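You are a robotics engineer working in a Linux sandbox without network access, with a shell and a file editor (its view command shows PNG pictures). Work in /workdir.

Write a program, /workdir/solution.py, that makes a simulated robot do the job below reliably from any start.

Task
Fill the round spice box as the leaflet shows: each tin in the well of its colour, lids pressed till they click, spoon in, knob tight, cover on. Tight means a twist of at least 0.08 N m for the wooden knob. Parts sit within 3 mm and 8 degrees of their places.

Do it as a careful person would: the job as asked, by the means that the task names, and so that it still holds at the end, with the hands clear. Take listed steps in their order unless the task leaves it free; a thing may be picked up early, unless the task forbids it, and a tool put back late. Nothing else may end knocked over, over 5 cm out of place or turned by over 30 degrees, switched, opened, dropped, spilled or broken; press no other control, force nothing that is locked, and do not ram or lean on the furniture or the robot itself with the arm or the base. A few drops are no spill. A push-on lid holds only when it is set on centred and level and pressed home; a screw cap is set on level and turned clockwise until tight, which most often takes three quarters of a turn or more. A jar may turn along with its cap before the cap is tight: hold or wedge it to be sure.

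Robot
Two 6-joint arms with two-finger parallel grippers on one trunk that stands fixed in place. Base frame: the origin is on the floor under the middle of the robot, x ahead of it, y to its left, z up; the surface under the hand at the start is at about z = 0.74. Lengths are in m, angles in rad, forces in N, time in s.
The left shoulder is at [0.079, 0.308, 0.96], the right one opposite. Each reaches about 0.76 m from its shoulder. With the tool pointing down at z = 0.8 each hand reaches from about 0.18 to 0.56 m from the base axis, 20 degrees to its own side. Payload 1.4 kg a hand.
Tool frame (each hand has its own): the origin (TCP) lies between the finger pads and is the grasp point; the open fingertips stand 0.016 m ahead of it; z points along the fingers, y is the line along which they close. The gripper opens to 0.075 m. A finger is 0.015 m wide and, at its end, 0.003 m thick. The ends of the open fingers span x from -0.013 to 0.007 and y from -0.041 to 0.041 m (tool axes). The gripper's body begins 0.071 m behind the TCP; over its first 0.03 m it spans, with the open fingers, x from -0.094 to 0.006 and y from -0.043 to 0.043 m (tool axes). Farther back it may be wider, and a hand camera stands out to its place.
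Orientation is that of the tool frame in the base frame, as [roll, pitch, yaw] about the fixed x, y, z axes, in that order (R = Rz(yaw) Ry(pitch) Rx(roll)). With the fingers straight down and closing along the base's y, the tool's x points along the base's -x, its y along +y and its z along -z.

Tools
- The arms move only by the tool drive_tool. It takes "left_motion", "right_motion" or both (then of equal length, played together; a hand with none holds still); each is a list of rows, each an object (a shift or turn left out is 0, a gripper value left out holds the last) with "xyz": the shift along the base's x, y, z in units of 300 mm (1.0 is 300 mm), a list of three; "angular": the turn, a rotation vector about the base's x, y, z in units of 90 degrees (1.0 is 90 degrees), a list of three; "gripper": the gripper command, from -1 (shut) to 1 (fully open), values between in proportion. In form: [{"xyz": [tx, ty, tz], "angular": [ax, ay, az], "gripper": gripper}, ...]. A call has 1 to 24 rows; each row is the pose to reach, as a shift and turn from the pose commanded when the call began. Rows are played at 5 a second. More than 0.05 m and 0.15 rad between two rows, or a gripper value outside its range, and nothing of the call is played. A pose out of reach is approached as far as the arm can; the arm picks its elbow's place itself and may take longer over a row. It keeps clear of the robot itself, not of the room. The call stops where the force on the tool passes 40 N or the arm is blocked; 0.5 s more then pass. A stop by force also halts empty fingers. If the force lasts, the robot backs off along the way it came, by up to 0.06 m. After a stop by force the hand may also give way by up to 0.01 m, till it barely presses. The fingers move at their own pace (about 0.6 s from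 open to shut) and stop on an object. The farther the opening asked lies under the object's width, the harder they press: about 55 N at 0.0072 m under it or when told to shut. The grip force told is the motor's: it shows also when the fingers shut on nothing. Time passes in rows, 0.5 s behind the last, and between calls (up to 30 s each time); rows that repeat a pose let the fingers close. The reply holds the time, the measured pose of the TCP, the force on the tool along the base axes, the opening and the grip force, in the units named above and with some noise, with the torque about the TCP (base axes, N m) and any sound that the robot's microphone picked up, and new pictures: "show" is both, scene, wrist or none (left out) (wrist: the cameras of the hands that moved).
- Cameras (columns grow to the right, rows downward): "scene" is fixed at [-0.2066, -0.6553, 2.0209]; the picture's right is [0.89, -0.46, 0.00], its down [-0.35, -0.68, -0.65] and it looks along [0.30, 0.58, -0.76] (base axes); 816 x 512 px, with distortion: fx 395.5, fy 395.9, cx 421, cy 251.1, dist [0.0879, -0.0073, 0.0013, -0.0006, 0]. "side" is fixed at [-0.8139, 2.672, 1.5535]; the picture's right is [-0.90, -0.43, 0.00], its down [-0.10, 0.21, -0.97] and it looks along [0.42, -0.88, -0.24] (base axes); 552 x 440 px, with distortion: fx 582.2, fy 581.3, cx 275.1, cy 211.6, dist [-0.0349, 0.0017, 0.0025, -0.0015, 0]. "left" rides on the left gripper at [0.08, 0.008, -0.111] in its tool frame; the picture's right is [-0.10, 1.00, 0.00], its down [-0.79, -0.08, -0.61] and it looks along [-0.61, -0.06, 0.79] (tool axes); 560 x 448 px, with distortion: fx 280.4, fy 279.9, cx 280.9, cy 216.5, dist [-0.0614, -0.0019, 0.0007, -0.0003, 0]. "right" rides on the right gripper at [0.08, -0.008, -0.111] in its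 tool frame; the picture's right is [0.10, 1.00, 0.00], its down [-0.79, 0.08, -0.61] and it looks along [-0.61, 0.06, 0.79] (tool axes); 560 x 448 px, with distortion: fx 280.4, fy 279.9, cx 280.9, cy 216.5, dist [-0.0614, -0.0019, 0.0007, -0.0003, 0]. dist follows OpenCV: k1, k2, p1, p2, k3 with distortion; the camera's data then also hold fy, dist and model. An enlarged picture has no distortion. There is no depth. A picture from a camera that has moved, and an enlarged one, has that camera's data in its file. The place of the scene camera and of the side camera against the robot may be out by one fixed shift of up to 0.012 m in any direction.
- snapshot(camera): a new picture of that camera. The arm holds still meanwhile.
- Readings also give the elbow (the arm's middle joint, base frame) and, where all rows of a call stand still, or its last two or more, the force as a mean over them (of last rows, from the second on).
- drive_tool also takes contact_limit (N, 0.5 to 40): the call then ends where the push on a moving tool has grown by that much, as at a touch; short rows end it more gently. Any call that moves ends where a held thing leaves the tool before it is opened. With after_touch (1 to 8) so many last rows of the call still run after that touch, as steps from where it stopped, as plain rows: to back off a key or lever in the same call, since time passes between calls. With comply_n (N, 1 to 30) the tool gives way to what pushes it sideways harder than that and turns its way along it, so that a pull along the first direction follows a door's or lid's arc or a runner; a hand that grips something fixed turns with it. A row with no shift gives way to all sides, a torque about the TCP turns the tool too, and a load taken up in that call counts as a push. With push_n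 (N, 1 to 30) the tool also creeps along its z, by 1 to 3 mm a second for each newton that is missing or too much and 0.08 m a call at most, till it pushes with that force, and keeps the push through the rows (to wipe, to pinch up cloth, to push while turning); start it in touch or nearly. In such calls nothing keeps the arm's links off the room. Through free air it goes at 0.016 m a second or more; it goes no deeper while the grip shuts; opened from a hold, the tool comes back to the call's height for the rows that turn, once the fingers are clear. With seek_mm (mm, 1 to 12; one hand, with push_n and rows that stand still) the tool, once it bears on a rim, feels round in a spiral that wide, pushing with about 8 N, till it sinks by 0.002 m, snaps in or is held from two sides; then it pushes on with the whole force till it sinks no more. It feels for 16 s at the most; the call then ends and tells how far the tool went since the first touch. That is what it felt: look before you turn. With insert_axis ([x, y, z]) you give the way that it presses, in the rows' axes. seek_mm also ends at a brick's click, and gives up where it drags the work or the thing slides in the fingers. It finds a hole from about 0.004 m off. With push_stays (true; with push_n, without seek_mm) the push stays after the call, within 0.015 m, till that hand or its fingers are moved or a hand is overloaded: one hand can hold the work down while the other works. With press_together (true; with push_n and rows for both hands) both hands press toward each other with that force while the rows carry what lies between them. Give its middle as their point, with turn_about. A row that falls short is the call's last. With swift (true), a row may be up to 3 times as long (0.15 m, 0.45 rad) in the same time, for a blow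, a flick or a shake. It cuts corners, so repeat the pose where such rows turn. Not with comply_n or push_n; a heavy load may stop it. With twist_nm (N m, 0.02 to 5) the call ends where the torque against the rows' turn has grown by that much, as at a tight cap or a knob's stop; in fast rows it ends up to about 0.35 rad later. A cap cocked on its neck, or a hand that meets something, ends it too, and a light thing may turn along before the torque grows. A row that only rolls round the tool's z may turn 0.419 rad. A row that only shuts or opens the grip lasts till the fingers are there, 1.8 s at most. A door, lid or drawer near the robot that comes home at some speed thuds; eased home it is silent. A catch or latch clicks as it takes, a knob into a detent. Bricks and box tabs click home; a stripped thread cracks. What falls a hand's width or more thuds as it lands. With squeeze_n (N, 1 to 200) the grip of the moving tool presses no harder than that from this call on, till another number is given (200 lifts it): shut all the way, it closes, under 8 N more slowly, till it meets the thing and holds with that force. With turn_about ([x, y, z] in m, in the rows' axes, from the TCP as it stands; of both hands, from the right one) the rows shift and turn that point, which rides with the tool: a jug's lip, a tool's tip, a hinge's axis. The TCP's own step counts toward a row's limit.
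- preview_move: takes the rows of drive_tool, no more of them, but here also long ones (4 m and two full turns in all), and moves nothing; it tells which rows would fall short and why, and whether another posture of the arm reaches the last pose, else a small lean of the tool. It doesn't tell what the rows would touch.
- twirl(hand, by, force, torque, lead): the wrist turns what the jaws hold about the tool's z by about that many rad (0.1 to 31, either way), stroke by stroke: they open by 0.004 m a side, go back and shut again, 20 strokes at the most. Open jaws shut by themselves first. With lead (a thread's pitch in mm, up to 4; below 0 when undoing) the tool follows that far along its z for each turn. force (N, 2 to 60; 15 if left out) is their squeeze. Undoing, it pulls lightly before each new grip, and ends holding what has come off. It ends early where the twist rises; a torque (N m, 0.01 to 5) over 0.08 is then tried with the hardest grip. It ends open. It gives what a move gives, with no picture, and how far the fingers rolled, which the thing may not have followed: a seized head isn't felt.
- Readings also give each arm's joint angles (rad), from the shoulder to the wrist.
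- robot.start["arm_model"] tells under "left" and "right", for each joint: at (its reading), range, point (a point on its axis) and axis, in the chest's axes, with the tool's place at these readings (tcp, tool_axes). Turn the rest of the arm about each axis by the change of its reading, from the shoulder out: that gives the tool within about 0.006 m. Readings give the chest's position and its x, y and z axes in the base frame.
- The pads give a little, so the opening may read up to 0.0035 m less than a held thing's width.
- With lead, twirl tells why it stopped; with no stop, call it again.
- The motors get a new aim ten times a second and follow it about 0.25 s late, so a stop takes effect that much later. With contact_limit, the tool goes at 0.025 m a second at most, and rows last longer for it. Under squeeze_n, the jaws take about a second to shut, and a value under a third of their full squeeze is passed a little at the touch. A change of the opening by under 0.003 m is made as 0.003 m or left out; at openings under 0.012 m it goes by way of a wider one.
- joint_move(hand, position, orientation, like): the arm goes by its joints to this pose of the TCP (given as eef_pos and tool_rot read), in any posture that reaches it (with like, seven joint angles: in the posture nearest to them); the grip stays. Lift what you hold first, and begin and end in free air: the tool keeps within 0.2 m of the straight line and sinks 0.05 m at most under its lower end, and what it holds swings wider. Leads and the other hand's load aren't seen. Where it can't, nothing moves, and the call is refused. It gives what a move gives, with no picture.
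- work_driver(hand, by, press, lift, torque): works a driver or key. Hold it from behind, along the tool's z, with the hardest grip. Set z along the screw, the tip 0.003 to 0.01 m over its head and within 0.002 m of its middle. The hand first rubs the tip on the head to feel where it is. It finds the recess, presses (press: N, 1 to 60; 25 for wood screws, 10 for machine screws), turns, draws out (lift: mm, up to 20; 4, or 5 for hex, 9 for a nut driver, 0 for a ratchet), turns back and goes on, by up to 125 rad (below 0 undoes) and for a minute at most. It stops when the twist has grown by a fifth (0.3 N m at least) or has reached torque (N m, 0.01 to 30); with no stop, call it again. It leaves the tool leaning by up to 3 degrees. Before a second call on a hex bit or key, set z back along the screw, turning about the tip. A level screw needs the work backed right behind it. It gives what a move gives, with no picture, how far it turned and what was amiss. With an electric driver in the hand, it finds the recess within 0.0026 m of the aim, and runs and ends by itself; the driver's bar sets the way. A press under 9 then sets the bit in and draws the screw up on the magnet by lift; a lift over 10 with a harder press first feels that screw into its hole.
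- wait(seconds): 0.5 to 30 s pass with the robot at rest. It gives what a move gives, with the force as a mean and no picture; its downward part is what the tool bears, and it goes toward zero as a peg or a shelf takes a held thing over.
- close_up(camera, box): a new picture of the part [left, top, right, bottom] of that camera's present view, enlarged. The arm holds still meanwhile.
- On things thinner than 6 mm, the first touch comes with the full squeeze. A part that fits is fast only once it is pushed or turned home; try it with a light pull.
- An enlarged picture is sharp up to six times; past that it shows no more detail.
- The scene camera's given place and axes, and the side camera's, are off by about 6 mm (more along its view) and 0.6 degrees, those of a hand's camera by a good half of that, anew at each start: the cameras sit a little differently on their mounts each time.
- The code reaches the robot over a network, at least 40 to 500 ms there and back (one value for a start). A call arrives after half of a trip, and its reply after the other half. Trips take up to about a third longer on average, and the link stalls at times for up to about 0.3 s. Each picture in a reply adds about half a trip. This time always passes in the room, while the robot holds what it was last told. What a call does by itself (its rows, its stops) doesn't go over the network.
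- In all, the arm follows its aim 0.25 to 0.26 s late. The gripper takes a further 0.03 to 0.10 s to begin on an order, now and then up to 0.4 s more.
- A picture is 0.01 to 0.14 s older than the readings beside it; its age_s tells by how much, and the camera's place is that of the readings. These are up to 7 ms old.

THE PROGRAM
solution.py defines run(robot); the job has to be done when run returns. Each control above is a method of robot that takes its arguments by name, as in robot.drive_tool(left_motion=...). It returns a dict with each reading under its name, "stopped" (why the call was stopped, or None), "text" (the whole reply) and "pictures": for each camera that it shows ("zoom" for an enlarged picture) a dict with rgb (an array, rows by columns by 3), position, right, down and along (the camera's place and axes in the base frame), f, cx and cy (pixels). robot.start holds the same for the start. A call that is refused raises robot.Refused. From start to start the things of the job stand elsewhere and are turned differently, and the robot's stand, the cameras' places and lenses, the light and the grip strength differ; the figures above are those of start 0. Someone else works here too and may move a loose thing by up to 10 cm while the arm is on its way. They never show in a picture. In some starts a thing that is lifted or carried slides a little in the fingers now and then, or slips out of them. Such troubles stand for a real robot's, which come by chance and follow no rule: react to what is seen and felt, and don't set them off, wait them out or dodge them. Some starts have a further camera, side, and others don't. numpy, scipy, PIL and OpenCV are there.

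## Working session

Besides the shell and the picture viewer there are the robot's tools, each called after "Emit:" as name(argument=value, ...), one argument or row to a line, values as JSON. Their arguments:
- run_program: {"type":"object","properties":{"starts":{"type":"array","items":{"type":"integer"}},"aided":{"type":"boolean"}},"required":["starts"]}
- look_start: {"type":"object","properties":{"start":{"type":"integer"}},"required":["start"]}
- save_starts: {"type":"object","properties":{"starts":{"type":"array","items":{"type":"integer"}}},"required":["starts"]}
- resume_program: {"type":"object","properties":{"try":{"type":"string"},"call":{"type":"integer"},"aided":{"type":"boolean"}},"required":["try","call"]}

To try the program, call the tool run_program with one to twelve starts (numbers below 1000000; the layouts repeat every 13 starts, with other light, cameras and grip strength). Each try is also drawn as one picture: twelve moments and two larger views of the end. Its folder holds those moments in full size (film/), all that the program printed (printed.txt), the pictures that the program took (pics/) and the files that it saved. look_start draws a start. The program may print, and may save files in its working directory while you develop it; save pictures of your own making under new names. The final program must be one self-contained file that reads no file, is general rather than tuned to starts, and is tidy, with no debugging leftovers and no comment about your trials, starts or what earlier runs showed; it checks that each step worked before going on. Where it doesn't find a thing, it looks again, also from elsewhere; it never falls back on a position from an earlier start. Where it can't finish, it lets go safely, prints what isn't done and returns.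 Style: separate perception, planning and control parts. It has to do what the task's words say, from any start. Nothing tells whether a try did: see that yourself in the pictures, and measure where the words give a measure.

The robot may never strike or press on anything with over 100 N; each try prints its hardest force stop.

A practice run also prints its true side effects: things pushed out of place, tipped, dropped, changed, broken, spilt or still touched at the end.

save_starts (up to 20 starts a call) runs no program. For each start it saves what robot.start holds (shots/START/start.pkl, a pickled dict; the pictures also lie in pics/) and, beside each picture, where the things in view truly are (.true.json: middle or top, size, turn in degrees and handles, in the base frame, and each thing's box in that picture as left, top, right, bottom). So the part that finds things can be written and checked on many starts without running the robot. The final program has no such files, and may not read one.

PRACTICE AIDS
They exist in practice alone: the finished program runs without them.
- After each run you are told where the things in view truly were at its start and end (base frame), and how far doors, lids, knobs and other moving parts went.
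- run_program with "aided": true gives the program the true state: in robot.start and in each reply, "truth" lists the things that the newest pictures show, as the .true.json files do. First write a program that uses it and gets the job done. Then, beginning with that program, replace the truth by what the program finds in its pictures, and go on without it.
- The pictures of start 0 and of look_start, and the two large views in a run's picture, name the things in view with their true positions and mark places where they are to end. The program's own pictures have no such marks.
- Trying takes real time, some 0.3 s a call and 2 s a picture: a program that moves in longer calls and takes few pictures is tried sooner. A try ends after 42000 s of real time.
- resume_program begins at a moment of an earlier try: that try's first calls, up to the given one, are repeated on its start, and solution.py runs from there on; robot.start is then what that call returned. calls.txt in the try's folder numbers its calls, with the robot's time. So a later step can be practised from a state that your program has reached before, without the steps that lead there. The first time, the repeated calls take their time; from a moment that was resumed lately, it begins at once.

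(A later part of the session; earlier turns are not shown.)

```bash
cd /workdir && cat src/22_find.py src/30_plan.py
```

```text
SEARCHED = np.array([[0.12, -0.8], [0.92, 0.8]])   # corners of the part of the counter in reach
SURE = 0.62                                         # the match from which a fit is believed
SPICES = {"turmeric": (150, 100, 22), "chili": (130, 42, 28), "salt": (150, 128, 108),
          "mint": (48, 68, 33), "cumin": (145, 66, 20), "mustard": (48, 39, 30),
          "coriander": (48, 64, 88)}


def grid(low, high, pitch, z=0.0):
    x, y = np.meshgrid(*(np.arange(a + pitch / 2, b, pitch) for a, b in zip(low, high)))
    return np.c_[x.ravel(), y.ravel(), np.full(x.size, z)]


def scan(view, shape, floor, blur=1, yaw=0.0, area=SEARCHED):
    """Places where the view may show that shape standing upright, as (score, pose), best first."""
    tile = 0.08
    places, scores = [], []
    for centre in grid(*area, tile, floor):
        scale = view.scale(centre)
        if not 400 < scale < 2500 or not view.inside(centre, -0.7 * tile * scale):
            continue
        pose = Pose(centre, turn(yaw * UP))
        eye = pose.local(view.pose.p)
        points, along = shape.edges(eye, max(3 / scale, shape.radius / 6))
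        keep = ~behind_tubes(points, eye, shape.solids, 0.35 * MM)
        points, along = pose.place(points[keep]), along[keep] @ pose.R.T
        shifts = grid((-tile / 2,) * 2, (tile / 2,) * 2, min(4 * MM * blur, 1.7 * blur / scale))
        places.append(centre + shifts)
        scores.append(support(view, points + shifts[:, None], edge_normals(view, points, along), blur))
    found = []
    if places:
        places, scores = np.vstack(places), np.concatenate(scores)
        while len(found) < 14 and scores.max() > 0:
            best = scores.argmax()
            found.append((scores[best], Pose(places[best], turn(yaw * UP))))
            scores[apart(places.T, places[best]) < max(shape.radius, 0.02)] = 0
    return found


def fit_loose(view, shape, pose, others, shift=6 * MM):
    """Fits a part that stands near the pose.  A lid may lie askew on something."""
    fit = fit_shape(view, shape, pose, leeway(shift, (7 if shape is LID else 1) * DEG), others)
    return fit_shape(view, shape, fit.pose, leeway(1.5 * MM, 1.5 * DEG), others)


def identify(view, middle, shapes, others):
    """The part, of one of these shapes, that the view shows about that point."""
    best_match, best = SURE, None
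    for shape in shapes:
        ray = middle - view.pose.p
        foot = ray * (COUNTER + 3 * MM + shape.height / 2 - view.pose.p[2]) / ray[2]
        fit = fit_loose(view, shape, Pose(view.pose.p + foot - shape.height / 2 * UP), others)
        whole = outline(View(view.picture, view.pose), shape, fit.pose)[0]
        if fit.match > best_match and fit.count > max(40, 0.6 * len(whole)):
            best_match, best = fit.match, Thing(shape, fit.pose)
    if best is not None and best.shape is TIN:
        best.colour = tin_colour(view, best, others)
    return best if best is None or best.shape is not TIN or best.colour is not None else None


def tin_colour(view, tin, others):
    """The colour of a tin's wall near the rim, above its label."""
    wall = tin.pose.place([radius * MM * level(angle) + z * MM * UP for radius in (23, 25.2)
                           for z in (35, 37, 39) for angle in np.linspace(0, 2 * np.pi, 40)])
    wall = wall[view.shows(wall, [tin, *others])]
    return np.median(view.colours(wall), 0) if len(wall) > 30 else None


def well_colours(views):
    """The colour of each well's floor, from views given with the box's pose in them."""
    floor = grid((-0.021, -0.021), (0.021, 0.021), 3 * MM, 0.8 * MM)
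    floor = floor[np.hypot(*floor[:, :2].T) < 0.021]
    samples = [[np.full(3, 128.0)] for _ in WELL_SEATS]
    for view, pose in views:
        for found, seat in zip(samples, WELL_SEATS):
            points = (pose @ seat).place(floor)
            found.extend(view.colours(points)[view.shows(points, [Thing(BOX, pose)])])
    return [np.median(found, 0) for found in samples]


def colour_gaps(colours, others):
    """Squared differences between colours, mostly by hue."""
    def traits(rgb):
        total = np.sum(rgb, 1, keepdims=True)
        return np.c_[np.diff(rgb, axis=1) / total, 0.08 * np.log(total)]

    return ((traits(np.array(colours))[:, None] - traits(np.array(others))) ** 2).sum(2)


def name_colours(colours):
    """A different spice for each colour."""
    return [list(SPICES)[k] for k in
            linear_sum_assignment(colour_gaps(colours, list(SPICES.values())))[1]]


def roughness(views, places):
    """How strong the edges are that the views show round each place; infinite if none shows it."""
    disc = np.array([radius * level(angle) for radius in (0.012, 0.024, 0.036)
                     for angle in np.linspace(0, 2 * np.pi, 12, endpoint=False)])
    spread = np.array([np.ptp(view.probe(view.warmth, places[:, None] + disc), axis=1)
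                       for view in views])
    return np.ma.median(np.ma.masked_invalid(spread), 0).filled(np.inf)


def spot_box(view):
    """The fit of the box, if the view shows it.  The spoon's hole tells which way it is turned."""
    guesses = [found for yaw in (0, 15, 30, 45) for found in scan(view, BOX, COUNTER, 3, yaw * DEG)[:2]]
    guesses.sort(key=lambda found: -found[0])
    best = max((fit_shape(view, BOX, pose, leeway(10 * MM, 3.5 * DEG)) for _, pose in guesses[:4]),
               key=lambda fit: fit.match * fit.count, default=None)
    if best is None or best.match < 0.4:
        return None
    turned = [best.pose @ Pose(R=turn(k * 60 * DEG * UP)) for k in range(6)]
    holes = np.array([pose.place(np.r_[SPOON_HOLE, 29] * MM) for pose in turned])
    light = np.where(view.shows(holes), view.colours(holes).sum(1), np.nan)
    if np.isfinite(light).sum() < 3 or np.nanmin(light) > 0.7 * np.nanmedian(light):
        return None
    return fit_shape(view, BOX, turned[np.nanargmin(light)], leeway(2 * MM, DEG))


def spot_leaflet(views, box):
    """The pose of the leaflet's foot behind the box: a straight edge with white paper beyond it."""
    places = grid(box.p[:2] + (0.1, -0.2), box.p[:2] + (0.36, 0.2), 0.012, COUNTER)
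    best_score, best = 0.0, Pose(box.p + (0.15, 0, 0))
    for yaw in np.arange(-24, 25, 3) * DEG:
        edge = places[:, None] + np.linspace(-0.2, 0.2, 17)[:, None] * level(yaw + np.pi / 2)
        score = sum(np.nansum(view.probe(view.warmth, edge - 8 * MM * level(yaw))
                              - view.probe(view.warmth, edge + 8 * MM * level(yaw)), 1)
                    for view in views)
        if score.max() > best_score:
            best_score, best = score.max(), Pose(places[score.argmax()], turn(yaw * UP))
    return best


def solve_offsets(sightings, box):
    """The offsets of each arm's joints and the turn of its camera that make all sightings agree.

    A sighting is (hand, joint readings, pose of the box in the tool frame).  Also gives the box."""
    spread = np.r_[np.tile([0.5, 0.4, 0.4, 2.2, 2.2, 2.2, 0.4, 0.4, 0.4], 2) * DEG, 0.05, 0.05, 1.0]

    def unpack(u):
        x = u * spread
        errors = {hand: (part[:6], Pose(PINCH - turn(part[6:]) @ PINCH, turn(part[6:])))
                  for hand, part in zip(ARM_BASE, (x[:9], x[9:18]))}
        return errors, Pose((*(box.p[:2] + x[18:20]), COUNTER), turn((box.yaw + x[20]) * UP))

    def misfit(u):
        errors, pose = unpack(u)
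        parts = [u]
        for hand, joints, seen in sightings:
            found = forward(hand, joints + errors[hand][0]) @ errors[hand][1] @ seen
            parts += [(found.p - pose.p) / MM, turn_of(found.R @ pose.R.T) / (0.3 * DEG)]
        return np.concatenate(parts)

    return unpack(least_squares(misfit, np.zeros(21), loss="soft_l1", f_scale=2.5).x)

# ======================================================================================
# Planning
# ======================================================================================

class Trouble(Exception):
    """A step did not work."""


class Scene:
    """What is known of the counter."""

    def __init__(self):
        self.floor = COUNTER
        self.things = []
        self.views = []     # wide pictures of the counter
        self.vacated = []   # places where parts stood level

    def of(self, shape):
        return [thing for thing in self.things if thing.shape is shape]

    def loose(self, shape):
        return [thing for thing in self.of(shape) if thing.seat is None]

    @property
    def box(self):
        return self.of(BOX)[0]

    def fitted(self, base):
        return [thing for thing in self.things if thing.seat is base]

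    def without(self, *left_out):
        return [thing for thing in self.things if thing not in left_out]

    def apart_from(self, part):
        """All things but that part and what is fitted to it."""
        return [thing for thing in self.things if part is None or part not in (thing, thing.seat)]

    def obstacles(self, left_out=None):
        tubes = [thing.tubes(thing.shape.bulk) for thing in self.apart_from(left_out)]
        return Obstacles(np.vstack([np.zeros((0, 6)), *tubes]), self.floor)

    def explains(self, shape, pose):
        """Whether a known thing is where that shape is thought to be seen."""
        return any(apart(pose.p, thing.pose.p) < max(thing.shape.radius + shape.radius - 0.02, 0.02)
                   for thing in self.without(*self.of(LEAFLET)))

    def enter(self, found):
        """Adds a part that was seen.  If all of its kind are known, one of them was moved there."""
        known = self.loose(found.shape)
        if any(apart(found.pose.p, thing.pose.p) < 0.03 for thing in self.of(found.shape)):
            return
        if found.shape is LID or len(self.of(found.shape)) < PARTS[found.shape]:
            self.things.append(found)
        elif found.shape is TIN and known:
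            gaps = colour_gaps([found.colour], [tin.colour for tin in known])[0]
            known[gaps.argmin()].pose = found.pose
        elif known:
            known[0].pose = found.pose
        self.name_tins()

    def name_tins(self):
        if tins := self.of(TIN):
            for tin, name in zip(tins, name_colours([tin.colour for tin in tins])):
                tin.name = name

    def move(self, thing, pose):
        """Gives a thing a new pose; what is fitted to it goes along."""
        for part in self.fitted(thing):
            part.pose = pose @ thing.pose.inverse() @ part.pose
        thing.pose = pose

    def free_spots(self, thing):
        """Flat places where a part can be put down for a new grip, each with how rough it looks."""
        centre = self.box.pose.p[:2]
        places = grid(centre - (0.18, 0.55), centre + (0.2, 0.55), 0.02, COUNTER + 3 * MM)
        rough = np.r_[roughness(self.views, places), np.full(len(self.vacated), 0.04)]
        places = np.vstack([places, *self.vacated])
        tubes = self.obstacles(thing).tubes
        gaps = (apart(places.T[:, :, None], tubes.T) - tubes[:, 3]).min(1)
        keep = (gaps > 0.042) & (rough < 0.16)
        return places[keep], rough[keep]


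class Obstacles:
    """Upright tubes on the counter, the counter and the robot's own stand."""

    def __init__(self, tubes, floor):
        self.tubes, self.floor = tubes, floor

    def gaps(self, points):
        x, y, z = points.T
        stand = np.maximum.reduce([x - STAND_FRONT, np.abs(y) - STAND_SIDE, z - STAND_TOP])
        gaps = np.minimum(z - self.floor, stand)
        low = np.flatnonzero(z < self.tubes[:, 5].max(initial=0) + 0.03)
        if len(low):
            middle = points[low].mean(0)
            span = apart(points[low].T, middle).max() + 0.03
            near = self.tubes[apart(self.tubes.T, middle) < span + self.tubes[:, 3]]
            radius = np.hypot(x[low, None] - near[:, 0], y[low, None] - near[:, 1])
            beside = np.maximum(radius - near[:, 3], near[:, 2] - radius)
            gaps[low] = np.minimum(gaps[low], np.maximum(beside, z[low, None] - near[:, 5])
                                   .min(1, initial=1.0))
        return gaps

    def room(self, tool, width, load=None):
        """The least gap to the gripper and its load.  Far from the fingertips, gaps count less."""
        skin = gripper_skin(round(width, 3))
        room = np.min(self.gaps(tool.place(skin)) - 0.09 * np.maximum(0, -10 * MM - skin[:, 2]))
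        return room if load is None else min(room, self.gaps(tool.place(load)).min())


def joint_room(hand, pose):
    """How far (rad) the arm is from its limits at that pose; below zero if it can't get there."""
    q = inverse(hand, pose)
    room = np.minimum(q - JOINT_LOW, JOINT_HIGH - q) - JOINT_RESERVE
    wrist = pose.p - pose.R @ TCP_FROM_WRIST
    return min(room.min(), 10 * (apart(wrist, ARM_BASE[hand]) - 0.09))


def tool_axes(azimuth, tilt):
    """Fingers down, then tilted toward the azimuth, with the camera on the side they come from."""
    return turn(azimuth * UP) @ turn((0, -tilt, 0)) @ DOWN


def sweep(hand, start, goal, tuck=0.0):
    """Poses on an arc round the arm's base, on which the hand turns the way that its joints allow.
    Midway, the arc is drawn in by the tuck."""
    ends = []
    for pose in (start, goal):
        offset = pose.p - ARM_BASE[hand]
        course = inverse(hand, pose)[0]
        azimuth = course + wrap(heading(pose.R[:, 1]) - np.pi / 2 - course)
        ends.append((np.array([heading(offset), np.hypot(*offset[:2]), offset[2], azimuth]),
                     Pose(R=turn(-azimuth * UP) @ pose.R)))
    (a, lean_a), (b, lean_b) = ends
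    count = 2 + int(np.abs((b - a) * (25, 50, 50, 6)).sum() + 60 * tuck)
    poses = []
    for share in np.linspace(0, 1, count):
        course, radius, z, azimuth = a + share * (b - a)
        radius -= tuck * np.sin(np.pi * share)
        poses.append(Pose(ARM_BASE[hand] + radius * level(course) + z * UP,
                          turn(azimuth * UP) @ lean_a.toward(lean_b, share).R))
    return poses


def line(start, goal):
    count = 2 + int(np.linalg.norm(goal.p - start.p) / 0.01)
    return [start.toward(goal, share) for share in np.linspace(0, 1, count)]


def spin(hand, start, pivot, angle, obstacles):
    """Poses that turn the tool about the upright through a point, by the angle or as far as it can."""
    poses = [start]
    for turned in np.linspace(0, angle, 2 + int(abs(angle) / (5 * DEG)))[1:]:
        pose = Pose(pivot, turn(turned * UP)) @ Pose(-pivot) @ start
        if (joint_room(hand, pose) < min(0, joint_room(hand, poses[-1]))
                or obstacles.room(pose, 50 * MM) < 8 * MM):
            break
        poses.append(pose)
    return poses


def steadied(path):
    """A path of joint angles with the same end, but without the slightest turns back."""
    path = np.array(path)
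    for k in range(len(path) - 2, -1, -1):
        path[k] = np.clip(path[k + 1], path[k] - 0.25 * DEG, path[k] + 0.25 * DEG)
    return path


def route(hand, start, goal, obstacles, width, load=None):
    """The lowest clear way between two poses, in legs: up, across and down."""
    best_merit, best = -9 * MM, None
    for rise, tuck in sorted(product(np.arange(0, 0.22, 0.01), (0, 0.05, 0.11)), key=sum):
        height = min(start.p[2], goal.p[2]) + rise
        first, last = (pose.raised(max(0, height - pose.p[2])) for pose in (start, goal))
        across, merit = sweep(hand, first, last, tuck), 0.0
        for k in np.argsort(np.arange(len(across)) * 0.618 % 1):
            reach = joint_room(hand, across[k]) + 3 * DEG if k else np.inf
            merit = min(merit, 0.1 * reach, obstacles.room(across[k], width, load) - 14 * MM)
            if merit <= best_merit:
                break
        else:
            best_merit, best = merit, (line(start, first), across, line(last, goal))
        if best_merit == 0:
            break
    if best is None:
        raise Trouble(f"no clear way for the {hand} arm")
    return [leg for leg in best if leg is best[1] or abs(leg[0].p[2] - leg[-1].p[2]) > 0]


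def stance(hand, course, radius):
    """A tool pose high above the counter; the course counts outward on the arm's own side."""
    course *= np.sign(ARM_BASE[hand][1])
    return Pose(ARM_BASE[hand] + radius * level(course) + 0.02 * UP,
                tool_axes(course, 8 * DEG if radius > 0.3 else 0))


def viewpoints(hand, target, distances, obstacles, turns=(0, -35, 35, -70, 70), asides=(0,)):
    """Tool poses in reach from which the camera sees the target beyond the fingertips."""
    course = heading(target - ARM_BASE[hand])
    for distance, twist, tilt, aside in product(distances, turns, (10, 0, 20, 30, -12, 40), asides):
        R = tool_axes(course + twist * DEG, tilt * DEG)
        sight = np.array([-0.27, aside, 1.0])
        pose = Pose(target - R @ (LENS + distance * sight / np.linalg.norm(sight)), R)
        if joint_room(hand, pose) > 2 * DEG and obstacles.room(pose, OPEN) > 25 * MM:
            yield pose


def spread_out(hand, poses, count):
    """Some of the poses whose joint angles differ much, in an order that keeps the way short."""
    joints = np.array([inverse(hand, pose) for pose in poses]) * (1.5, 1, 1, 1, 1.5, 0.6)
    gaps = np.linalg.norm(joints[:, None] - joints, axis=2)
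    chosen = [0]
    while len(chosen) < min(count, len(poses)):
        chosen.append(int(gaps[chosen].min(0).argmax()))
    order = [chosen.pop(0)]
    while chosen:
        order.append(chosen.pop(int(gaps[order[-1], chosen].argmin())))
    return [poses[k] for k in order]


TILTS = np.array([15, 8, 22, 0, 28, -10, 34, -20, -30, 40, 46, 51, 55]) * DEG
REACHING, RELEASING = 16 * MM, 7 * MM   # how much wider than a part the fingers open


@dataclass
class Hold:
    """How a kind of part is gripped and fitted."""
    height: float       # of the pinch over the part's foot
    width: float        # across the pinch
    squeeze: float
    weight: float
    depth: float        # how far the part goes into its seat
    yaws: tuple = tuple(np.arange(0, 360, 10) * DEG)    # turns about its axis to grip it at
    tilts: tuple = tuple(TILTS[TILTS < 35 * DEG])       # tilts to fit it at


HOLDS = {TIN: Hold(34 * MM, 50 * MM, 35, 0.6, 24 * MM),
         LID: Hold(17.5 * MM, 15 * MM, 200, 0.2, 5 * MM),
         SPOON: Hold(53 * MM, 16 * MM, 25, 0.0, 24 * MM, yaws=(90 * DEG, 270 * DEG)),
         KNOB: Hold(21 * MM, 30 * MM, 200, 0.1, 11 * MM, tilts=(0.0,)),
         COVER: Hold(72 * MM, 30 * MM, 200, 3.0, 8 * MM)}


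def pinched(shape, tilt):
    """The pose in the tool frame of a part that is held with that tilt."""
    R = tool_axes(0, tilt).T
    return Pose(PINCH - R @ (HOLDS[shape].height * UP), R)


def best_tool(hand, pose, in_hand, yaws, obstacles, width, near=None):
    """The best tool pose that holds a part at that pose, up to a yaw, and its merit."""
    best_merit, best = -np.inf, None
    for yaw in yaws:
        tool = pose @ Pose(R=turn(yaw * UP)) @ in_hand.inverse()
        reach = min(joint_room(hand, tool), joint_room(hand, tool.raised(0.04)) + 3 * DEG)
        if reach < 0:
            continue
        joints = inverse(hand, tool) / DEG
        merit = 0.4 * min(reach / DEG, 12) + 0.07 * min(joints[2] - 58, 0) - 0.03 * sum(abs(joints[4:]))
        if near is not None:
            merit -= 0.1 * np.linalg.norm(turn_of(tool.R @ near.R.T)) / DEG
        if merit + 9 > best_merit:
            room = obstacles.room(tool.raised(6 * MM), width) / MM
            merit += min(room, 9) - 2 * max(0, 4 - room)
            if room > 1 and merit > best_merit:
                best_merit, best = merit, tool
    return best_merit, best


def plan_grip(scene, thing, seat):
    """The hand and tilt to take a part with, and the spot to regrip it at if no grip suits both
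    where it is and its seat."""
    hold, obstacles = HOLDS[thing.shape], scene.obstacles(thing)
    obstacles.floor = min(obstacles.floor, thing.pose.p[2])

    def merits(pose, grips, play):
        rated = {(hand, tilt): best_tool(hand, pose, pinched(thing.shape, tilt), hold.yaws, obstacles,
                                         hold.width + play)[0] for hand, tilt in grips}
        return {grip: merit for grip, merit in rated.items() if merit > -np.inf}

    def best_of(first, second):
        return max(((first[grip] + second[grip] - 0.008 * (grip[1] / DEG - 13) ** 2, grip)
                    for grip in first if grip in second), default=(-np.inf, None))

    taking = merits(thing.pose, product(ARM_BASE, TILTS), REACHING)
    fitting = merits(seat, product(ARM_BASE, hold.tilts), RELEASING)
    if not taking or not fitting:
        raise Trouble(f"the {thing} or its seat is out of reach")
    if grip := best_of(taking, fitting)[1]:
        return *grip, None
    places, rough = scene.free_spots(thing)
    costs = 60 * rough + 8 * (apart(places.T, thing.pose.p) + apart(places.T, seat.p))
    options = []
    for k in np.argsort(costs):
        spot = Pose(places[k], turn(thing.pose.yaw * UP))
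        merit, grip = best_of(taking, merits(spot, taking, REACHING))
        onward = best_of(merits(spot, fitting, REACHING), fitting)[0] if grip else -np.inf
        if onward > -np.inf:
            options.append((merit + onward - costs[k], (*grip, spot)))
        if len(options) == 6:
            break
    if not options:
        raise Trouble(f"no spot to regrip the {thing} at")
    return max(options, key=lambda option: option[0])[1]


def best_steps(effect, error, doubts):
    """The joint steps that best remove an error, given how unsure each joint's steps are.

    effect and error are in units of the tolerance."""
    best_cost, best = error @ error, np.zeros(6)
    for used in product(*[(False, True) if np.isfinite(doubt) else (False,) for doubt in doubts]):
        used = np.array(used)
        if used.any():
            part, step = effect[:, used], np.zeros(6)
            step[used] = np.linalg.solve(part.T @ part + np.eye(used.sum()) / (4 * DEG) ** 2,
                                         part.T @ error)
            cost = (np.sum((error - effect @ step) ** 2) + np.sum((part * doubts[used]) ** 2)
                    + np.sum((0.2 * effect * step) ** 2))
            if cost < best_cost:
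                best_cost, best = cost, step
    return best
```

```bash
cd /workdir && cat src/40_arm.py src/45_crew.py
```

```text
# ======================================================================================
# Control
# ======================================================================================

STIFFNESS = np.array([80.0, 80.0, 80.0, 10.0, 10.0, 10.0])      # N m per rad
FRICTION = np.array([0.33, 1.22, 0.88, 0.82, 0.7, 0.68]) * DEG  # how far a joint trails its aim
DROOP = np.array([0.0, 0.1, 0.27, 0.0, 0.0, 0.0]) * DEG
JOG_START = np.array([0.66, 2.1, 1.32, 1.0, 1.05, 1.0]) * DEG   # the least jerk that moves a joint
JOG_GAIN = np.array([0.3, 0.64, 0.55, 0.45, 0.47, 0.5])         # its step for a further jerk
JOG_DOUBT = np.array([0.1, 0.1, 0.22, 0.1, 0.12, 0.12]) * DEG
STILL = np.array([0.03, 0.03, 0.03, 0.06, 0.08, 0.2]) * DEG     # steps too small to be made


class Stopped(Trouble):
    """The robot ended a move by itself."""


def read_pose(readings, hand):
    return Pose(readings[f"{hand}_eef_pos"],
                Rotation.from_euler("xyz", readings[f"{hand}_tool_rot"]).as_matrix())


def camera_pose(picture):
    axes = np.array([picture["right"], picture["down"], picture["along"]]).T
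    return Pose(picture["position"], Rotation.from_matrix(axes).as_matrix())


class Arm:
    """One arm with its camera.  Poses are true ones: readings with the joints' offsets.

    The joints are soft and stick, so each is aimed past its goal by what its friction takes."""

    def __init__(self, robot, hand):
        self.robot, self.hand = robot, hand
        self.readings = robot.start
        self.optics = robot.start["pictures"][hand]
        self.mount = read_pose(robot.start, hand).inverse() @ camera_pose(self.optics)
        self.finger_mount = self.mount
        self.load, self.in_hand = None, Pose()
        self.motors = inverse(hand, read_pose(robot.start, hand))
        self.offsets, self.ways = np.zeros((2, 6))
        self.learned = np.zeros((2, 6))
        self.jerks = np.array([JOG_START, JOG_START])
        self.aim = None
        self.heard = ""

    @property
    def joints(self):
        return self.motors + self.offsets

    @property
    def pose(self):
        return forward(self.hand, self.joints)

    @property
    def weight(self):
        return 0.0 if self.load is None else HOLDS[self.load.shape].weight

    @property
    def width(self):
        return self.readings[f"{self.hand}_gripper_width"]

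    # ---- pictures

    def view_of(self, picture):
        return View(picture, self.pose @ self.mount, self.pose, self.width)

    def find_fingers(self):
        """Corrects the camera's place on the gripper by where it sees the open fingers."""
        fit = fit_fingers(View(self.optics, self.mount), self.width)
        if fit.match > 0.6:
            self.mount = self.finger_mount = fit.pose.inverse() @ self.mount

    def look(self):
        return self.view_of(self.robot.snapshot(camera=self.hand)["pictures"][self.hand])

    def look_at(self, points, margin=8 * MM):
        """An enlarged picture of the part of the view that holds these points."""
        whole = self.view_of(self.optics)
        pixels = np.clip(whole.pixels(points), 0, whole.size)
        border = margin * whole.scale(np.mean(points, 0))
        share = np.max((np.ptp(pixels, axis=0) + 2 * border) / whole.size)
        if share > 0.9:
            return self.look()
        size = max(share, 1 / 6) * whole.size
        corner = np.clip((pixels.min(0) + pixels.max(0) - size) / 2, 0, whole.size - size)
        reply = self.robot.close_up(camera=self.hand, box=[int(v) for v in (*corner, *(corner + size))])
        return self.view_of(reply["pictures"]["zoom"])

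    # ---- calls

    def absorb(self, reply):
        self.readings, self.motors = reply, inverse(self.hand, read_pose(reply, self.hand))
        self.heard += str(reply.get("heard", ""))

    def take_over(self):
        """Makes the present pose the commanded one, when the command is no longer known."""
        self.aim, self.ways = self.motors.copy(), np.zeros(6)
        pose = forward(self.hand, self.aim)
        self.absorb(self.robot.joint_move(
            hand=self.hand, position=pose.p.tolist(),
            orientation=Rotation.from_matrix(pose.R).as_euler("xyz").tolist(),
            like=list(self.readings[f"{self.hand}_joint angles"])))

    def send(self, aims, **options):
        """Plays joint aims, one a row."""
        for first in range(0, len(aims), 24):
            origin = forward(self.hand, self.aim)
            poses = [forward(self.hand, aim) for aim in aims[first:first + 24]]
            rows = [{"xyz": ((pose.p - origin.p) / 0.3).tolist(),
                     "angular": (turn_of(pose.R @ origin.R.T) / (np.pi / 2)).tolist()}
                    for pose in poses]
            reply = self.robot.drive_tool(**{f"{self.hand}_motion": rows}, **options)
            self.aim = aims[first:first + 24][-1].copy()
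            self.absorb(reply)
            if reply["stopped"] or "out of reach" in reply["text"]:
                note("stopped", self.hand, reply["stopped"], reply["text"])  #D
                self.aim = None
                raise Stopped(f"the {self.hand} arm stopped: {reply['stopped'] or 'out of reach'}")

    def paced(self, aims, speed):
        """Rows that go through joint aims, gently from and to rest, at no more than the speed."""
        poses = [forward(self.hand, aim) for aim in aims]
        rows = np.cumsum([0] + [max(np.linalg.norm(b.p - a.p) / min(speed / 5, 0.045),
                                    np.linalg.norm(turn_of(b.R @ a.R.T)) / min(speed, 0.135), 1e-6)
                                for a, b in zip(poses, poses[1:])])
        pace = np.ones(math.ceil(rows[-1]) + (2 if rows[-1] > 1.5 else 0))
        pace[[0, -1]] = 0.4
        marks = np.cumsum(pace) / pace.sum() * rows[-1]
        return list(np.array([np.interp(marks, rows, joint) for joint in np.transpose(aims)]).T)

    def grip(self, width, squeeze=200):
        if self.aim is None:
            self.take_over()
        rows = [{"gripper": float(np.clip(2 * width / OPEN - 1, -1, 1))}] * 2
        self.absorb(self.robot.drive_tool(**{f"{self.hand}_motion": rows}, squeeze_n=squeeze))

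    def open(self, width):
        if abs(width - self.width) > 3 * MM:
            self.grip(width)

    # ---- moves

    def give(self, motors, force, point=None):
        """How far a force at a point of the tool bends the joints."""
        point = forward(self.hand, motors).p if point is None else point
        return force @ jacobian(self.hand, motors, point)[:3] / STIFFNESS

    def lead(self, motors, ways):
        """How far the aims have to lie from the joints to move them those ways."""
        reach = apart(forward(self.hand, motors).p, ARM_BASE[self.hand])
        friction = FRICTION + np.eye(6)[1] * 2.5 * DEG * (reach - 0.4)
        return (ways * friction - DROOP + self.give(motors, self.weight * UP)
                + np.where(ways > 0, self.learned[1], self.learned[0]))

    def follow(self, legs, speed, free=True, force=0.0, **options):
        """Moves along legs of poses, bearing down with a force.  In free air, it learns the friction
        from where it ends."""
        if self.aim is None:
            self.take_over()
        motors, ways, aim, run, rows = self.motors, self.ways, self.aim, np.zeros(6), []
        for leg in legs:
            aims = [aim]
            for joints in steadied([inverse(self.hand, pose) for pose in leg[1:]]):
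                step = joints - self.offsets - motors
                step *= np.abs(step) > STILL
                run = np.where(step * ways < 0, 0, run) + np.abs(step)
                motors, ways = motors + step, np.where(step, np.sign(step), ways)
                aim = np.where(step, motors + self.lead(motors, ways), aim)
                aims.append(aim + self.give(motors, -force * UP))
            rows += self.paced(aims, speed) + aims[-1:]
        self.send(rows, **options)
        self.ways = ways
        note("follow", self.hand, (self.joints - inverse(self.hand, legs[-1][-1])) / DEG, ways, run / DEG, (self.pose.p - legs[-1][-1].p) / MM)  #D
        if free:
            self.learn(run > 0.6 * DEG)

    def learn(self, slid):
        surprise = self.aim - self.motors - self.lead(self.motors, self.ways)
        for joint in np.flatnonzero(slid & (np.abs(surprise) < 1.2 * DEG)):
            self.learned[int(self.ways[joint] > 0), joint] += 0.25 * surprise[joint]

    def move(self, goal, speed=0.06, free=True):
        self.follow([line(self.pose, goal)], speed, free)

    def correct(self, goal, point, tolerance, dipping=False):
        """One small correction toward a goal, for a point of the tool.  Tells whether none was needed.

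        tolerance: in place, in lean and in yaw.  If dipping, a dip is to do the rest of the way."""
        pose, weights = self.pose, 1 / np.array(tolerance)[[0, 0, 0, 1, 1, 2]]
        error = np.r_[goal.place(point) - pose.place(point), turn_of(goal.R @ pose.R.T)]
        effect = jacobian(self.hand, self.joints, pose.place(point))
        if dipping:
            swing = effect[:, 1] / effect[2, 1]
            error, effect = error - swing * error[2], effect - np.outer(swing, effect[2])
        note("correct", self.hand, error / np.repeat([MM, DEG], 3))  #D
        free = np.minimum(self.motors - JOINT_LOW, JOINT_HIGH - self.motors) > JOINT_RESERVE / 2
        step = best_steps(weights[:, None] * effect, weights * error, np.where(free, JOG_DOUBT, np.inf))
        if np.linalg.norm(weights * error) < 1 or not step.any():
            return True
        self.jog(step * min(1, 1.5 * DEG / np.abs(step[:5]).max(initial=1e-6)))
        return False

    def settle(self, goal, point, tolerance, rounds=4):
        for _ in range(rounds):
            if self.correct(goal, point, tolerance):
                break

    def jog(self, step):
        """Small steps of the joints.  A steady pull would make them jump, so each gets a jerk."""
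        ways = np.sign(step)
        side = (ways > 0).astype(int), np.arange(6)
        before, rest = self.motors, self.aim - self.ways * FRICTION
        jerk = ways * self.jerks[side] + step / JOG_GAIN
        self.send([rest, rest + jerk, rest + step, rest + step], swift=True)
        short = ways * (before + step - self.motors)
        note("jog", self.hand, step / DEG, (self.motors - before) / DEG, jerk / DEG)  #D
        self.jerks[side] += np.clip(0.4 * short / JOG_GAIN, -0.4 * DEG, 0.3 * DEG)
        self.ways = np.zeros(6)

    def resting_aim(self):
        return self.motors - DROOP + self.give(self.motors, self.weight * UP)

    def bear(self, force=0.0, point=PINCH):
        """Takes the strain out of the joints, and bears down on a point of the tool with a force."""
        if self.aim is None:
            self.take_over()
        aim = self.resting_aim() + self.give(self.motors, -force * UP, self.pose.place(point))
        self.send(self.paced([self.aim, aim], 0.08) + [aim] * (2 if force else 1))
        self.ways = np.zeros(6)

    def dip(self, drop):
        """Lowers the tool by the shoulder alone, which is a surer way than by several joints."""
        step = drop / -jacobian(self.hand, self.joints, self.pose.p)[2, 1]
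        self.follow([[self.pose, forward(self.hand, self.joints + step * np.eye(6)[1])]], 0.03, False)

LOOKOUTS = [(-40, 0.22), (-45, 0.38), (-15, 0.4), (12, 0.4), (35, 0.38), (45, 0.22), (0, 0.19)]


class Crew:
    """Both arms, of which one works at a time, and what they have seen."""

    def __init__(self, robot):
        self.arms = {hand: Arm(robot, hand) for hand in ARM_BASE}
        self.scene = Scene()
        self.parked = set()

    def travel(self, arm, goal, speed=0.25):
        """Takes an arm to a pose by a clear way, once the other is out of the way."""
        for other in self.arms.values():
            if other is not arm:
                self.park(other)
        self.parked.discard(arm)
        self.go(arm, goal, speed)

    def go(self, arm, goal, speed):
        load = None if arm.load is None else arm.in_hand.place(arm.load.shape.skin)
        arm.follow(route(arm.hand, arm.pose, goal, self.scene.obstacles(arm.load), arm.width, load),
                   speed)

    def park(self, arm):
        if arm not in self.parked:
            self.go(arm, stance(arm.hand, 45 * DEG, 0.22), 0.25)
            self.parked.add(arm)

    def lookouts(self, hand):
        return [stance(hand, course * DEG, radius) for course, radius in LOOKOUTS]

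    def calibrate(self):
        """Finds the box, and from it the true joint angles of both arms."""
        sightings, views = [], []

        def learn(arm, view, fit):
            sightings.append((arm.hand, arm.motors,
                              arm.finger_mount @ view.pose.inverse() @ fit.pose))
            views.append((view, fit.pose))
            errors, pose = solve_offsets(sightings, fit.pose)
            for hand, (offsets, camera_turn) in errors.items():
                self.arms[hand].offsets = offsets
                self.arms[hand].mount = camera_turn @ self.arms[hand].finger_mount
            self.scene.things = [Thing(BOX, pose), Thing(LEAFLET, Pose(pose.p + (0.14, 0, 0)))]
            note("calibrate", view, fit, sightings[-1], errors, pose)  #D

        self.scene.floor = COUNTER + 0.08
        for arm in self.arms.values():
            arm.find_fingers()
        for arm in self.arms.values():
            for pose in self.lookouts(arm.hand):
                self.travel(arm, pose)
                view = arm.look()
                if fit := spot_box(view):
                    learn(arm, view, fit)
                    break
            else:
                raise Trouble("the box is not to be seen")
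            poses = list(viewpoints(arm.hand, self.scene.box.pose.p, (0.27, 0.33, 0.4),
                                    self.scene.obstacles(), asides=(0, -0.3, 0.3)))
            for pose in spread_out(arm.hand, poses, 6):
                self.travel(arm, pose)
                box = self.scene.box
                view = arm.look_at(box.pose.place(BOX.skin), 15 * MM)
                fit = fit_shape(view, BOX, box.pose, leeway(9 * MM, 1.5 * DEG))
                if fit.match > 0.5 and fit.count > 150:
                    learn(arm, view, fit_shape(view, BOX, fit.pose, leeway(2 * MM, 0.5 * DEG)))
        self.scene.floor = COUNTER
        return name_colours(well_colours(views))

    def discover(self, arm, view, shapes=tuple(PARTS), area=SEARCHED):
        """Looks closer at whatever in the view seems to be a part that isn't known yet."""
        scene, tried = self.scene, []
        for shape in shapes:
            large = shape is COVER
            for score, pose in scan(view, shape, COUNTER + 3 * MM, 2 if large else 1, area=area):
                middle = pose.place(shape.height / 2 * UP)
                if (score < (0.33 if large else 0.42) or scene.explains(shape, pose)
                        or any(apart(middle, point) < 0.012 for point in tried)
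                        or not view.shows(pose.place([shape.height * UP]), scene.things)[0]):
                    continue
                tried.append(middle)
                close = arm.look_at(pose.place(shape.skin), 15 * MM)
                found = identify(close, middle, [COVER] if large else list(PARTS)[1:], scene.things)
                note("discover", close, shape, score, pose, found)  #D
                if found is not None:
                    scene.enter(found)

    def search(self, done, near=None):
        """Looks the counter over from one lookout after another, until done() holds."""
        lookouts = [(arm, pose) for arm in self.arms.values() if arm.load is None
                    for pose in self.lookouts(arm.hand)]
        if near is None:
            lookouts.sort(key=lambda item: item[0] in self.parked)
        else:
            lookouts.sort(key=lambda item: apart(item[1].place((-0.06, 0, 0)), near))
        for shift in (np.zeros(3), np.array([0.02, 0.03, -0.05])):
            for arm, pose in lookouts:
                if done():
                    return True
                if joint_room(arm.hand, pose.moved(shift)) > 0:
                    arm.open(OPEN)
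                    self.travel(arm, pose.moved(shift))
                    self.scene.views.append(arm.look())
                    note("look", self.scene.views[-1], arm.hand)  #D
                    self.discover(arm, self.scene.views[-1])
        return done()

    def survey(self):
        scene = self.scene
        self.search(lambda: len(scene.views) >= 10 and
                    all(len(scene.of(shape)) >= count for shape, count in PARTS.items()))
        scene.of(LEAFLET)[0].pose = spot_leaflet(scene.views, scene.box.pose)
        note("scene", scene.things)  #D

    def inspect(self, arm, thing):
        """Measures a thing from close by, first by what it stands in, and sees what is round it."""
        scene, place, base = self.scene, thing.pose.p, thing.seat or thing
        view = arm.look_at(thing.pose.place(thing.shape.skin), 45 * MM)
        fit = fit_loose(view, base.shape, base.pose, scene.apart_from(base))
        note("inspect", view, base, fit)  #D
        if fit.match < SURE:
            scene.things = scene.apart_from(base)
            self.discover(arm, arm.look(), area=place[:2] + [[-0.16], [0.16]])
            raise Trouble(f"the {base} is not where it was")
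        scene.move(base, fit.pose)
        if thing is not base:
            fit = fit_shape(view, thing.shape, thing.pose,
                            leeway(0.6 * MM, np.array([1.5, 1.5, 8]) * DEG), scene.without(thing))
            note("inspect", view, thing, fit)  #D
            thing.pose = fit.pose
        for other in scene.without(thing):
            if other.shape in (TIN, LID) and other.seat is None and apart(other.pose.p, place) < 0.07:
                beside = fit_loose(view, other.shape, other.pose, scene.without(other))
                if beside.match > SURE and beside.count > 60:
                    other.pose = beside.pose
        self.discover(arm, view, (TIN, KNOB, LID), place[:2] + [[-0.08], [0.08]])
```

```bash
cd /workdir && cat src/50_job.py && cat dev/x_knob.py && cat dev/hook.py && cat dev/x_job.py
```

```text
class Job:
    """The steps of the job."""

    def __init__(self, robot):
        self.crew = Crew(robot)
        self.scene = self.crew.scene
        self.wells = []

    # ---- taking and putting down

    def find(self, shape, name=None):
        """A loose part of that kind; it is searched for if none is known."""
        def known():
            return [part for part in self.scene.loose(shape) if name in (None, part.name)
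                    and (shape is not TIN or len(self.scene.of(TIN)) == PARTS[TIN])]

        if not self.crew.search(known):
            raise Trouble(f"no {name or shape.name} is to be seen")
        return min(known(), key=lambda part: apart(part.pose.p, self.scene.box.pose.p))

    def fetch(self, thing, seat):
        """Takes a part with a grip that suits its seat.  Returns the arm that holds it."""
        for _ in range(3):
            hand, tilt, spot = plan_grip(self.scene, thing, seat)
            note("plan", thing, hand, tilt / DEG, spot)  #D
            arm = self.crew.arms[hand]
            self.pick(arm, thing, pinched(thing.shape, tilt))
            if spot is None:
                return arm
            self.set_down(arm, spot)
        raise Trouble(f"no grip on the {thing} suits its seat")

    def tool_for(self, arm, thing, pose, in_hand, play, near=None):
        hold, obstacles = HOLDS[thing.shape], self.scene.obstacles(thing)
        obstacles.floor = min(obstacles.floor, pose.p[2])
        tool = best_tool(arm.hand, pose, in_hand, hold.yaws, obstacles, hold.width + play, near)[1]
        if tool is None:
            raise Trouble(f"no room for the {arm.hand} hand with the {thing}")
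        return tool

    def pick(self, arm, thing, in_hand):
        hold = HOLDS[thing.shape]
        arm.open(hold.width + REACHING)
        grasp = self.tool_for(arm, thing, thing.pose, in_hand, REACHING)
        for _ in range(3):
            planned = grasp
            self.crew.travel(arm, grasp.raised(max(64 * MM - hold.height, 32 * MM)))
            self.crew.inspect(arm, thing)
            grasp = self.tool_for(arm, thing, thing.pose, in_hand, REACHING, planned)
            if np.linalg.norm(turn_of(grasp.R @ planned.R.T)) < 20 * DEG:
                break
        above = grasp.raised(24 * MM)
        arm.follow([line(arm.pose, above), line(above, grasp)], 0.06)
        arm.settle(grasp, PINCH, (2.5 * MM, 3 * DEG, 10 * DEG))
        arm.grip(0, hold.squeeze)
        note("gripped", arm.hand, arm.width, arm.pose, thing)  #D
        if abs(arm.width - hold.width + 1.5 * MM) > 3.5 * MM:
            arm.grip(hold.width + REACHING)
            arm.move(above)
            raise Trouble(f"the fingers did not close on the {thing}")
        if thing.pose.lean < 2 * DEG and thing.shape in (TIN, LID):
            self.scene.vacated.append(thing.pose.p)
        arm.load, arm.in_hand = thing, arm.pose.inverse() @ thing.pose
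        arm.in_hand.p[1] -= arm.in_hand.place(hold.height * UP)[1]
        self.scene.things, thing.seat = self.scene.apart_from(thing), None
        arm.move(arm.pose.raised(28 * MM))

    def release(self, arm, play):
        thing = arm.load
        arm.bear()
        thing.pose, arm.load = arm.pose @ arm.in_hand, None
        self.scene.things.append(thing)
        arm.grip(HOLDS[thing.shape].width + play)
        arm.move(arm.pose.raised(28 * MM))

    def set_down(self, arm, spot):
        thing = arm.load
        tool = self.tool_for(arm, thing, spot, arm.in_hand, REACHING)
        self.crew.travel(arm, tool.raised(18 * MM))
        arm.move(tool.raised(-11 * MM), 0.03, free=False)
        self.release(arm, REACHING)

    # ---- fitting

    def sight(self, arm, base, seat, first):
        """Measures the held part and what takes it.  Returns the seat's pose."""
        thing, scene = arm.load, self.scene
        thing.pose = arm.pose @ arm.in_hand
        skin = thing.pose.place(thing.shape.skin)
        view = arm.look_at(np.vstack([skin, (base.pose @ seat).place(thing.shape.skin)]), 30 * MM)
        loose = leeway(np.array([2, 0.7, 2]) * MM, np.array([0.7, 4, 1]) * DEG, arm.pose.R)
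        held = fit_shape(view, thing.shape, thing.pose, loose / (1 if first else 2), scene.things)
        held = fit_shape(view, thing.shape, held.pose, loose / 3, scene.things)
        note("held", view, thing, held)  #D
        if held.match < 0.4:
            raise Trouble(f"the {thing} is not seen in the hand")
        thing.pose, arm.in_hand = held.pose, arm.pose.inverse() @ held.pose
        self.measure(view, base, 4 * MM if first else 1.5 * MM, [thing])
        return base.pose @ seat

    def measure(self, view, base, shift, hiding=()):
        scene = self.scene
        others = [*hiding, *scene.apart_from(base)]
        for spread in leeway(shift, shift / 0.25), leeway(0.7 * MM, 0.3 * DEG):
            fit = fit_assembly(view, base, scene.fitted(base), spread, others)
            note("base", view, base, fit, others, scene.fitted(base))  #D
            if fit.match < 0.4:
                raise Trouble(f"the {base} is not seen under the hand")
            scene.move(base, fit.pose)

    def line_up(self, arm, base, seat):
        """Brings the held part just over its seat, and into the seat's mouth."""
        thing, hold = arm.load, HOLDS[arm.load.shape]
        tool = self.tool_for(arm, thing, base.pose @ seat, arm.in_hand, RELEASING)
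        self.crew.travel(arm, tool.raised(hold.depth + 24 * MM), 0.2)

        def tool_over(pose, height):
            held = arm.pose @ arm.in_hand
            R = pose.R if thing.shape.has_yaw else turn(turn_between(held.axis, pose.axis)) @ held.R
            return Pose(pose.place(height * UP), R) @ arm.in_hand.inverse()

        for step in range(10):
            pose = self.sight(arm, base, seat, step == 0)
            foot = arm.pose.place(arm.in_hand.p)
            gap = pose.local(foot)[2] - hold.depth
            tolerance = np.array([0.85 * MM, 2 * DEG, 6 * DEG]) * (1 + 0.08 * step)
            if not MM < gap < 12 * MM:
                swing = jacobian(arm.hand, arm.joints, foot)[:3, 1]
                arm.move(tool_over(pose, hold.depth).moved(5 * MM * swing / swing[2]), 0.04)
            elif arm.correct(tool_over(pose, hold.depth), arm.in_hand.p, tolerance, dipping=True):
                break
        arm.dip(gap + min(hold.depth, 7 * MM))
        note("dipped", pose.local(arm.pose.place(arm.in_hand.p)) / MM)  #D
        return tool_over(pose, 0), pose

    def check_seated(self, arm, thing, base, seat):
        scene = self.scene
        thing.pose = base.pose @ seat
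        view = arm.look_at(thing.pose.place(thing.shape.skin), 40 * MM)
        thing.seat = None
        self.measure(view, base, 2.5 * MM)
        thing.pose = base.pose @ seat
        part = fit_loose(view, thing.shape, thing.pose, scene.without(thing), 2 * MM)
        note("seated", view, thing, part)  #D
        thing.seat = base

    def put_tin(self, name):
        box, seat = self.scene.box, WELL_SEATS[self.wells.index(name)]
        tin = self.find(TIN, name)
        arm = self.fetch(tin, box.pose @ seat)
        tool, pose = self.line_up(arm, box, seat)
        arm.move(tool.raised(-3 * MM), 0.04, free=False)
        note("lowered", pose.local(arm.pose.place(arm.in_hand.p)) / MM)  #D
        self.release(arm, RELEASING)
        self.check_seated(arm, tin, box, seat)

    def put_lid(self, name):
        box, seat = self.scene.box, WELL_SEATS[self.wells.index(name)] @ LID_SEAT
        lid = self.find(LID)
        arm = self.fetch(lid, box.pose @ seat)
        tool, pose = self.line_up(arm, box, seat)
        arm.heard = ""
        for force in (10, 16, 21, 26, 31):
            arm.bear(force, arm.in_hand.p)
            note("pressed", force, pose.local(arm.pose.place(arm.in_hand.p)) / MM, "snap" in arm.heard, arm.readings[f"{arm.hand}_contact_force"])  #D
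            if "snap" in arm.heard:
                break
        self.release(arm, RELEASING)
        self.check_seated(arm, lid, box, seat)

    def put_spoon(self):
        box = self.scene.box
        holder = self.find(HOLDER)
        spoon = Thing(SPOON, Pose(holder.pose.p, SPOON_SEAT.R), seat=holder)
        self.scene.things.append(spoon)
        arm = self.fetch(spoon, box.pose @ SPOON_SEAT)
        tool, pose = self.line_up(arm, box, SPOON_SEAT)
        arm.move(tool.raised(-1 * MM), 0.04, free=False)
        note("lowered", pose.local(arm.pose.place(arm.in_hand.p)) / MM)  #D
        self.release(arm, RELEASING)
        self.check_seated(arm, spoon, box, SPOON_SEAT)
def experiment(robot):
    job=restore(robot,'016_start0',80); scene=job.scene
    arm=job.crew.arms['right']; cover=scene.of(COVER)[0]; ob=scene.obstacles(cover)
    knob=Thing(KNOB,cover.pose@KNOB_SEAT)
    arm.grip(0,200); arm.load=knob; arm.in_hand=arm.pose.inverse()@knob.pose; arm.in_hand.p[1]=0
    for F,tw in ((4,2),(8,0.15),(8,0.25),(8,3),(14,3),(22,3),(30,3)):
        poses=spin(arm.hand,arm.pose,arm.pose.place(arm.in_hand.p),-0.6,ob); y0=arm.pose.yaw; why=''
        arm.heard=''
        try: arm.follow([poses],0.06,False,F,twist_nm=tw)
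        except Stopped as e: why=str(e)[-90:]
        r=robot.snapshot(camera='right')
        print(F,'turned %.0f'%((y0-arm.pose.yaw)%(2*np.pi)/DEG),arm.readings['right_moment'][2],arm.readings['right_contact_force'],why,arm.heard,[(t['centre'],t['yaw']) for t in r.get('truth',[]) if 'cover' in t['name']])
        arm.bear()

import pickle as _pickle, traceback as _traceback, time as _time
NOTES=[]; CALLS=[0]
def _plain(x):
    if isinstance(x,View): return dict(view=x.call,pose=(x.pose.p,x.pose.R),tool=None if x.tool is None else (x.tool.p,x.tool.R),width=x.width)
    if isinstance(x,Pose): return dict(p=x.p,R=x.R)
    if isinstance(x,Fit): return dict(p=x.pose.p,R=x.pose.R,match=x.match,count=x.count,error=x.error)
    if isinstance(x,Thing): return dict(shape=x.shape.name,p=x.pose.p,R=x.pose.R,name=x.name,colour=x.colour,seated=x.seat is not None)
    if isinstance(x,Shape): return x.name
    if isinstance(x,np.ndarray): return x.copy()
    if isinstance(x,(list,tuple)): return [_plain(y) for y in x]
    if isinstance(x,dict): return {_plain(k):_plain(y) for k,y in x.items()}
    if x is None or isinstance(x,(str,int,float,np.generic)): return x
    return str(x)
def note(tag,*a): NOTES.append((CALLS[0],tag,*_plain(a)))
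_init=View.__init__
def _vinit(self,picture,*a,**k): _init(self,picture,*a,**k); self.call=picture.get('call')
View.__init__=_vinit
class _Rec:
    def __init__(s,robot):
        s._r=robot; s.start=robot.start; s.Refused=robot.Refused
        for k,p in s.start.get('pictures',{}).items(): p['call']=(0,k)
    def __getattr__(s,name):
        f=getattr(s._r,name)
        def call(**k):
            r=f(**k); CALLS[0]+=1
            for c,p in r.get('pictures',{}).items(): p['call']=(CALLS[0],c)
            NOTES.append((CALLS[0],'call',name,k,{a:b for a,b in r.items() if a!='pictures'})); return r
        return call
_run=globals().get('experiment') or run
def run(robot):
    t=_time.time(); np.set_printoptions(precision=2,suppress=True,linewidth=200)
    try: _run(_Rec(robot))
    except Exception: print(_traceback.format_exc()[-1500:])
    finally:
        _pickle.dump(NOTES,open('notes.pkl','wb')); print('calls',CALLS[0],'real s %.0f cpu %.0f'%(_time.time()-t,_time.process_time()))
class _P(_pickle.Pickler):
    def persistent_id(s,o):
        if isinstance(o,Shape): return ('g',[k for k,v in globals().items() if v is o][0])
        if isinstance(o,_Rec): return ('robot',)
        if isinstance(o,type) and globals().get(o.__name__) is o and o.__module__==View.__module__: return ('g',o.__name__)
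def checkpoint(job,tag=''):
    for v in job.scene.views:
        v.blurred={}
        for k in ('tone','slopes','warmth','gripper_mask'): v.__dict__.pop(k,None)
    with open(f'ck_{CALLS[0]}.pkl','wb') as f: _P(f).dump(job)
    note('checkpoint',tag)
def restore(robot,run,call):
    class U(_pickle.Unpickler):
        def persistent_load(s,i): return robot if i[0]=='robot' else globals()[i[1]]
    job=U(open(f'/workdir/runs/{run}/ck_{call}.pkl','rb')).load(); return job
def experiment(robot):
    job=Job(robot); job.wells=job.crew.calibrate(); job.crew.survey(); checkpoint(job,'survey')
    print({s.name:len(job.scene.of(s)) for s in PARTS}, CALLS[0])
    for k in (0,1,6,2,5,3,4): job.put_tin(job.wells[k]); checkpoint(job,'tin')
    for k in (0,1,6,2,5,3,4): job.put_lid(job.wells[k]); checkpoint(job,'lid')
    for a in job.crew.arms.values(): job.crew.park(a)
```

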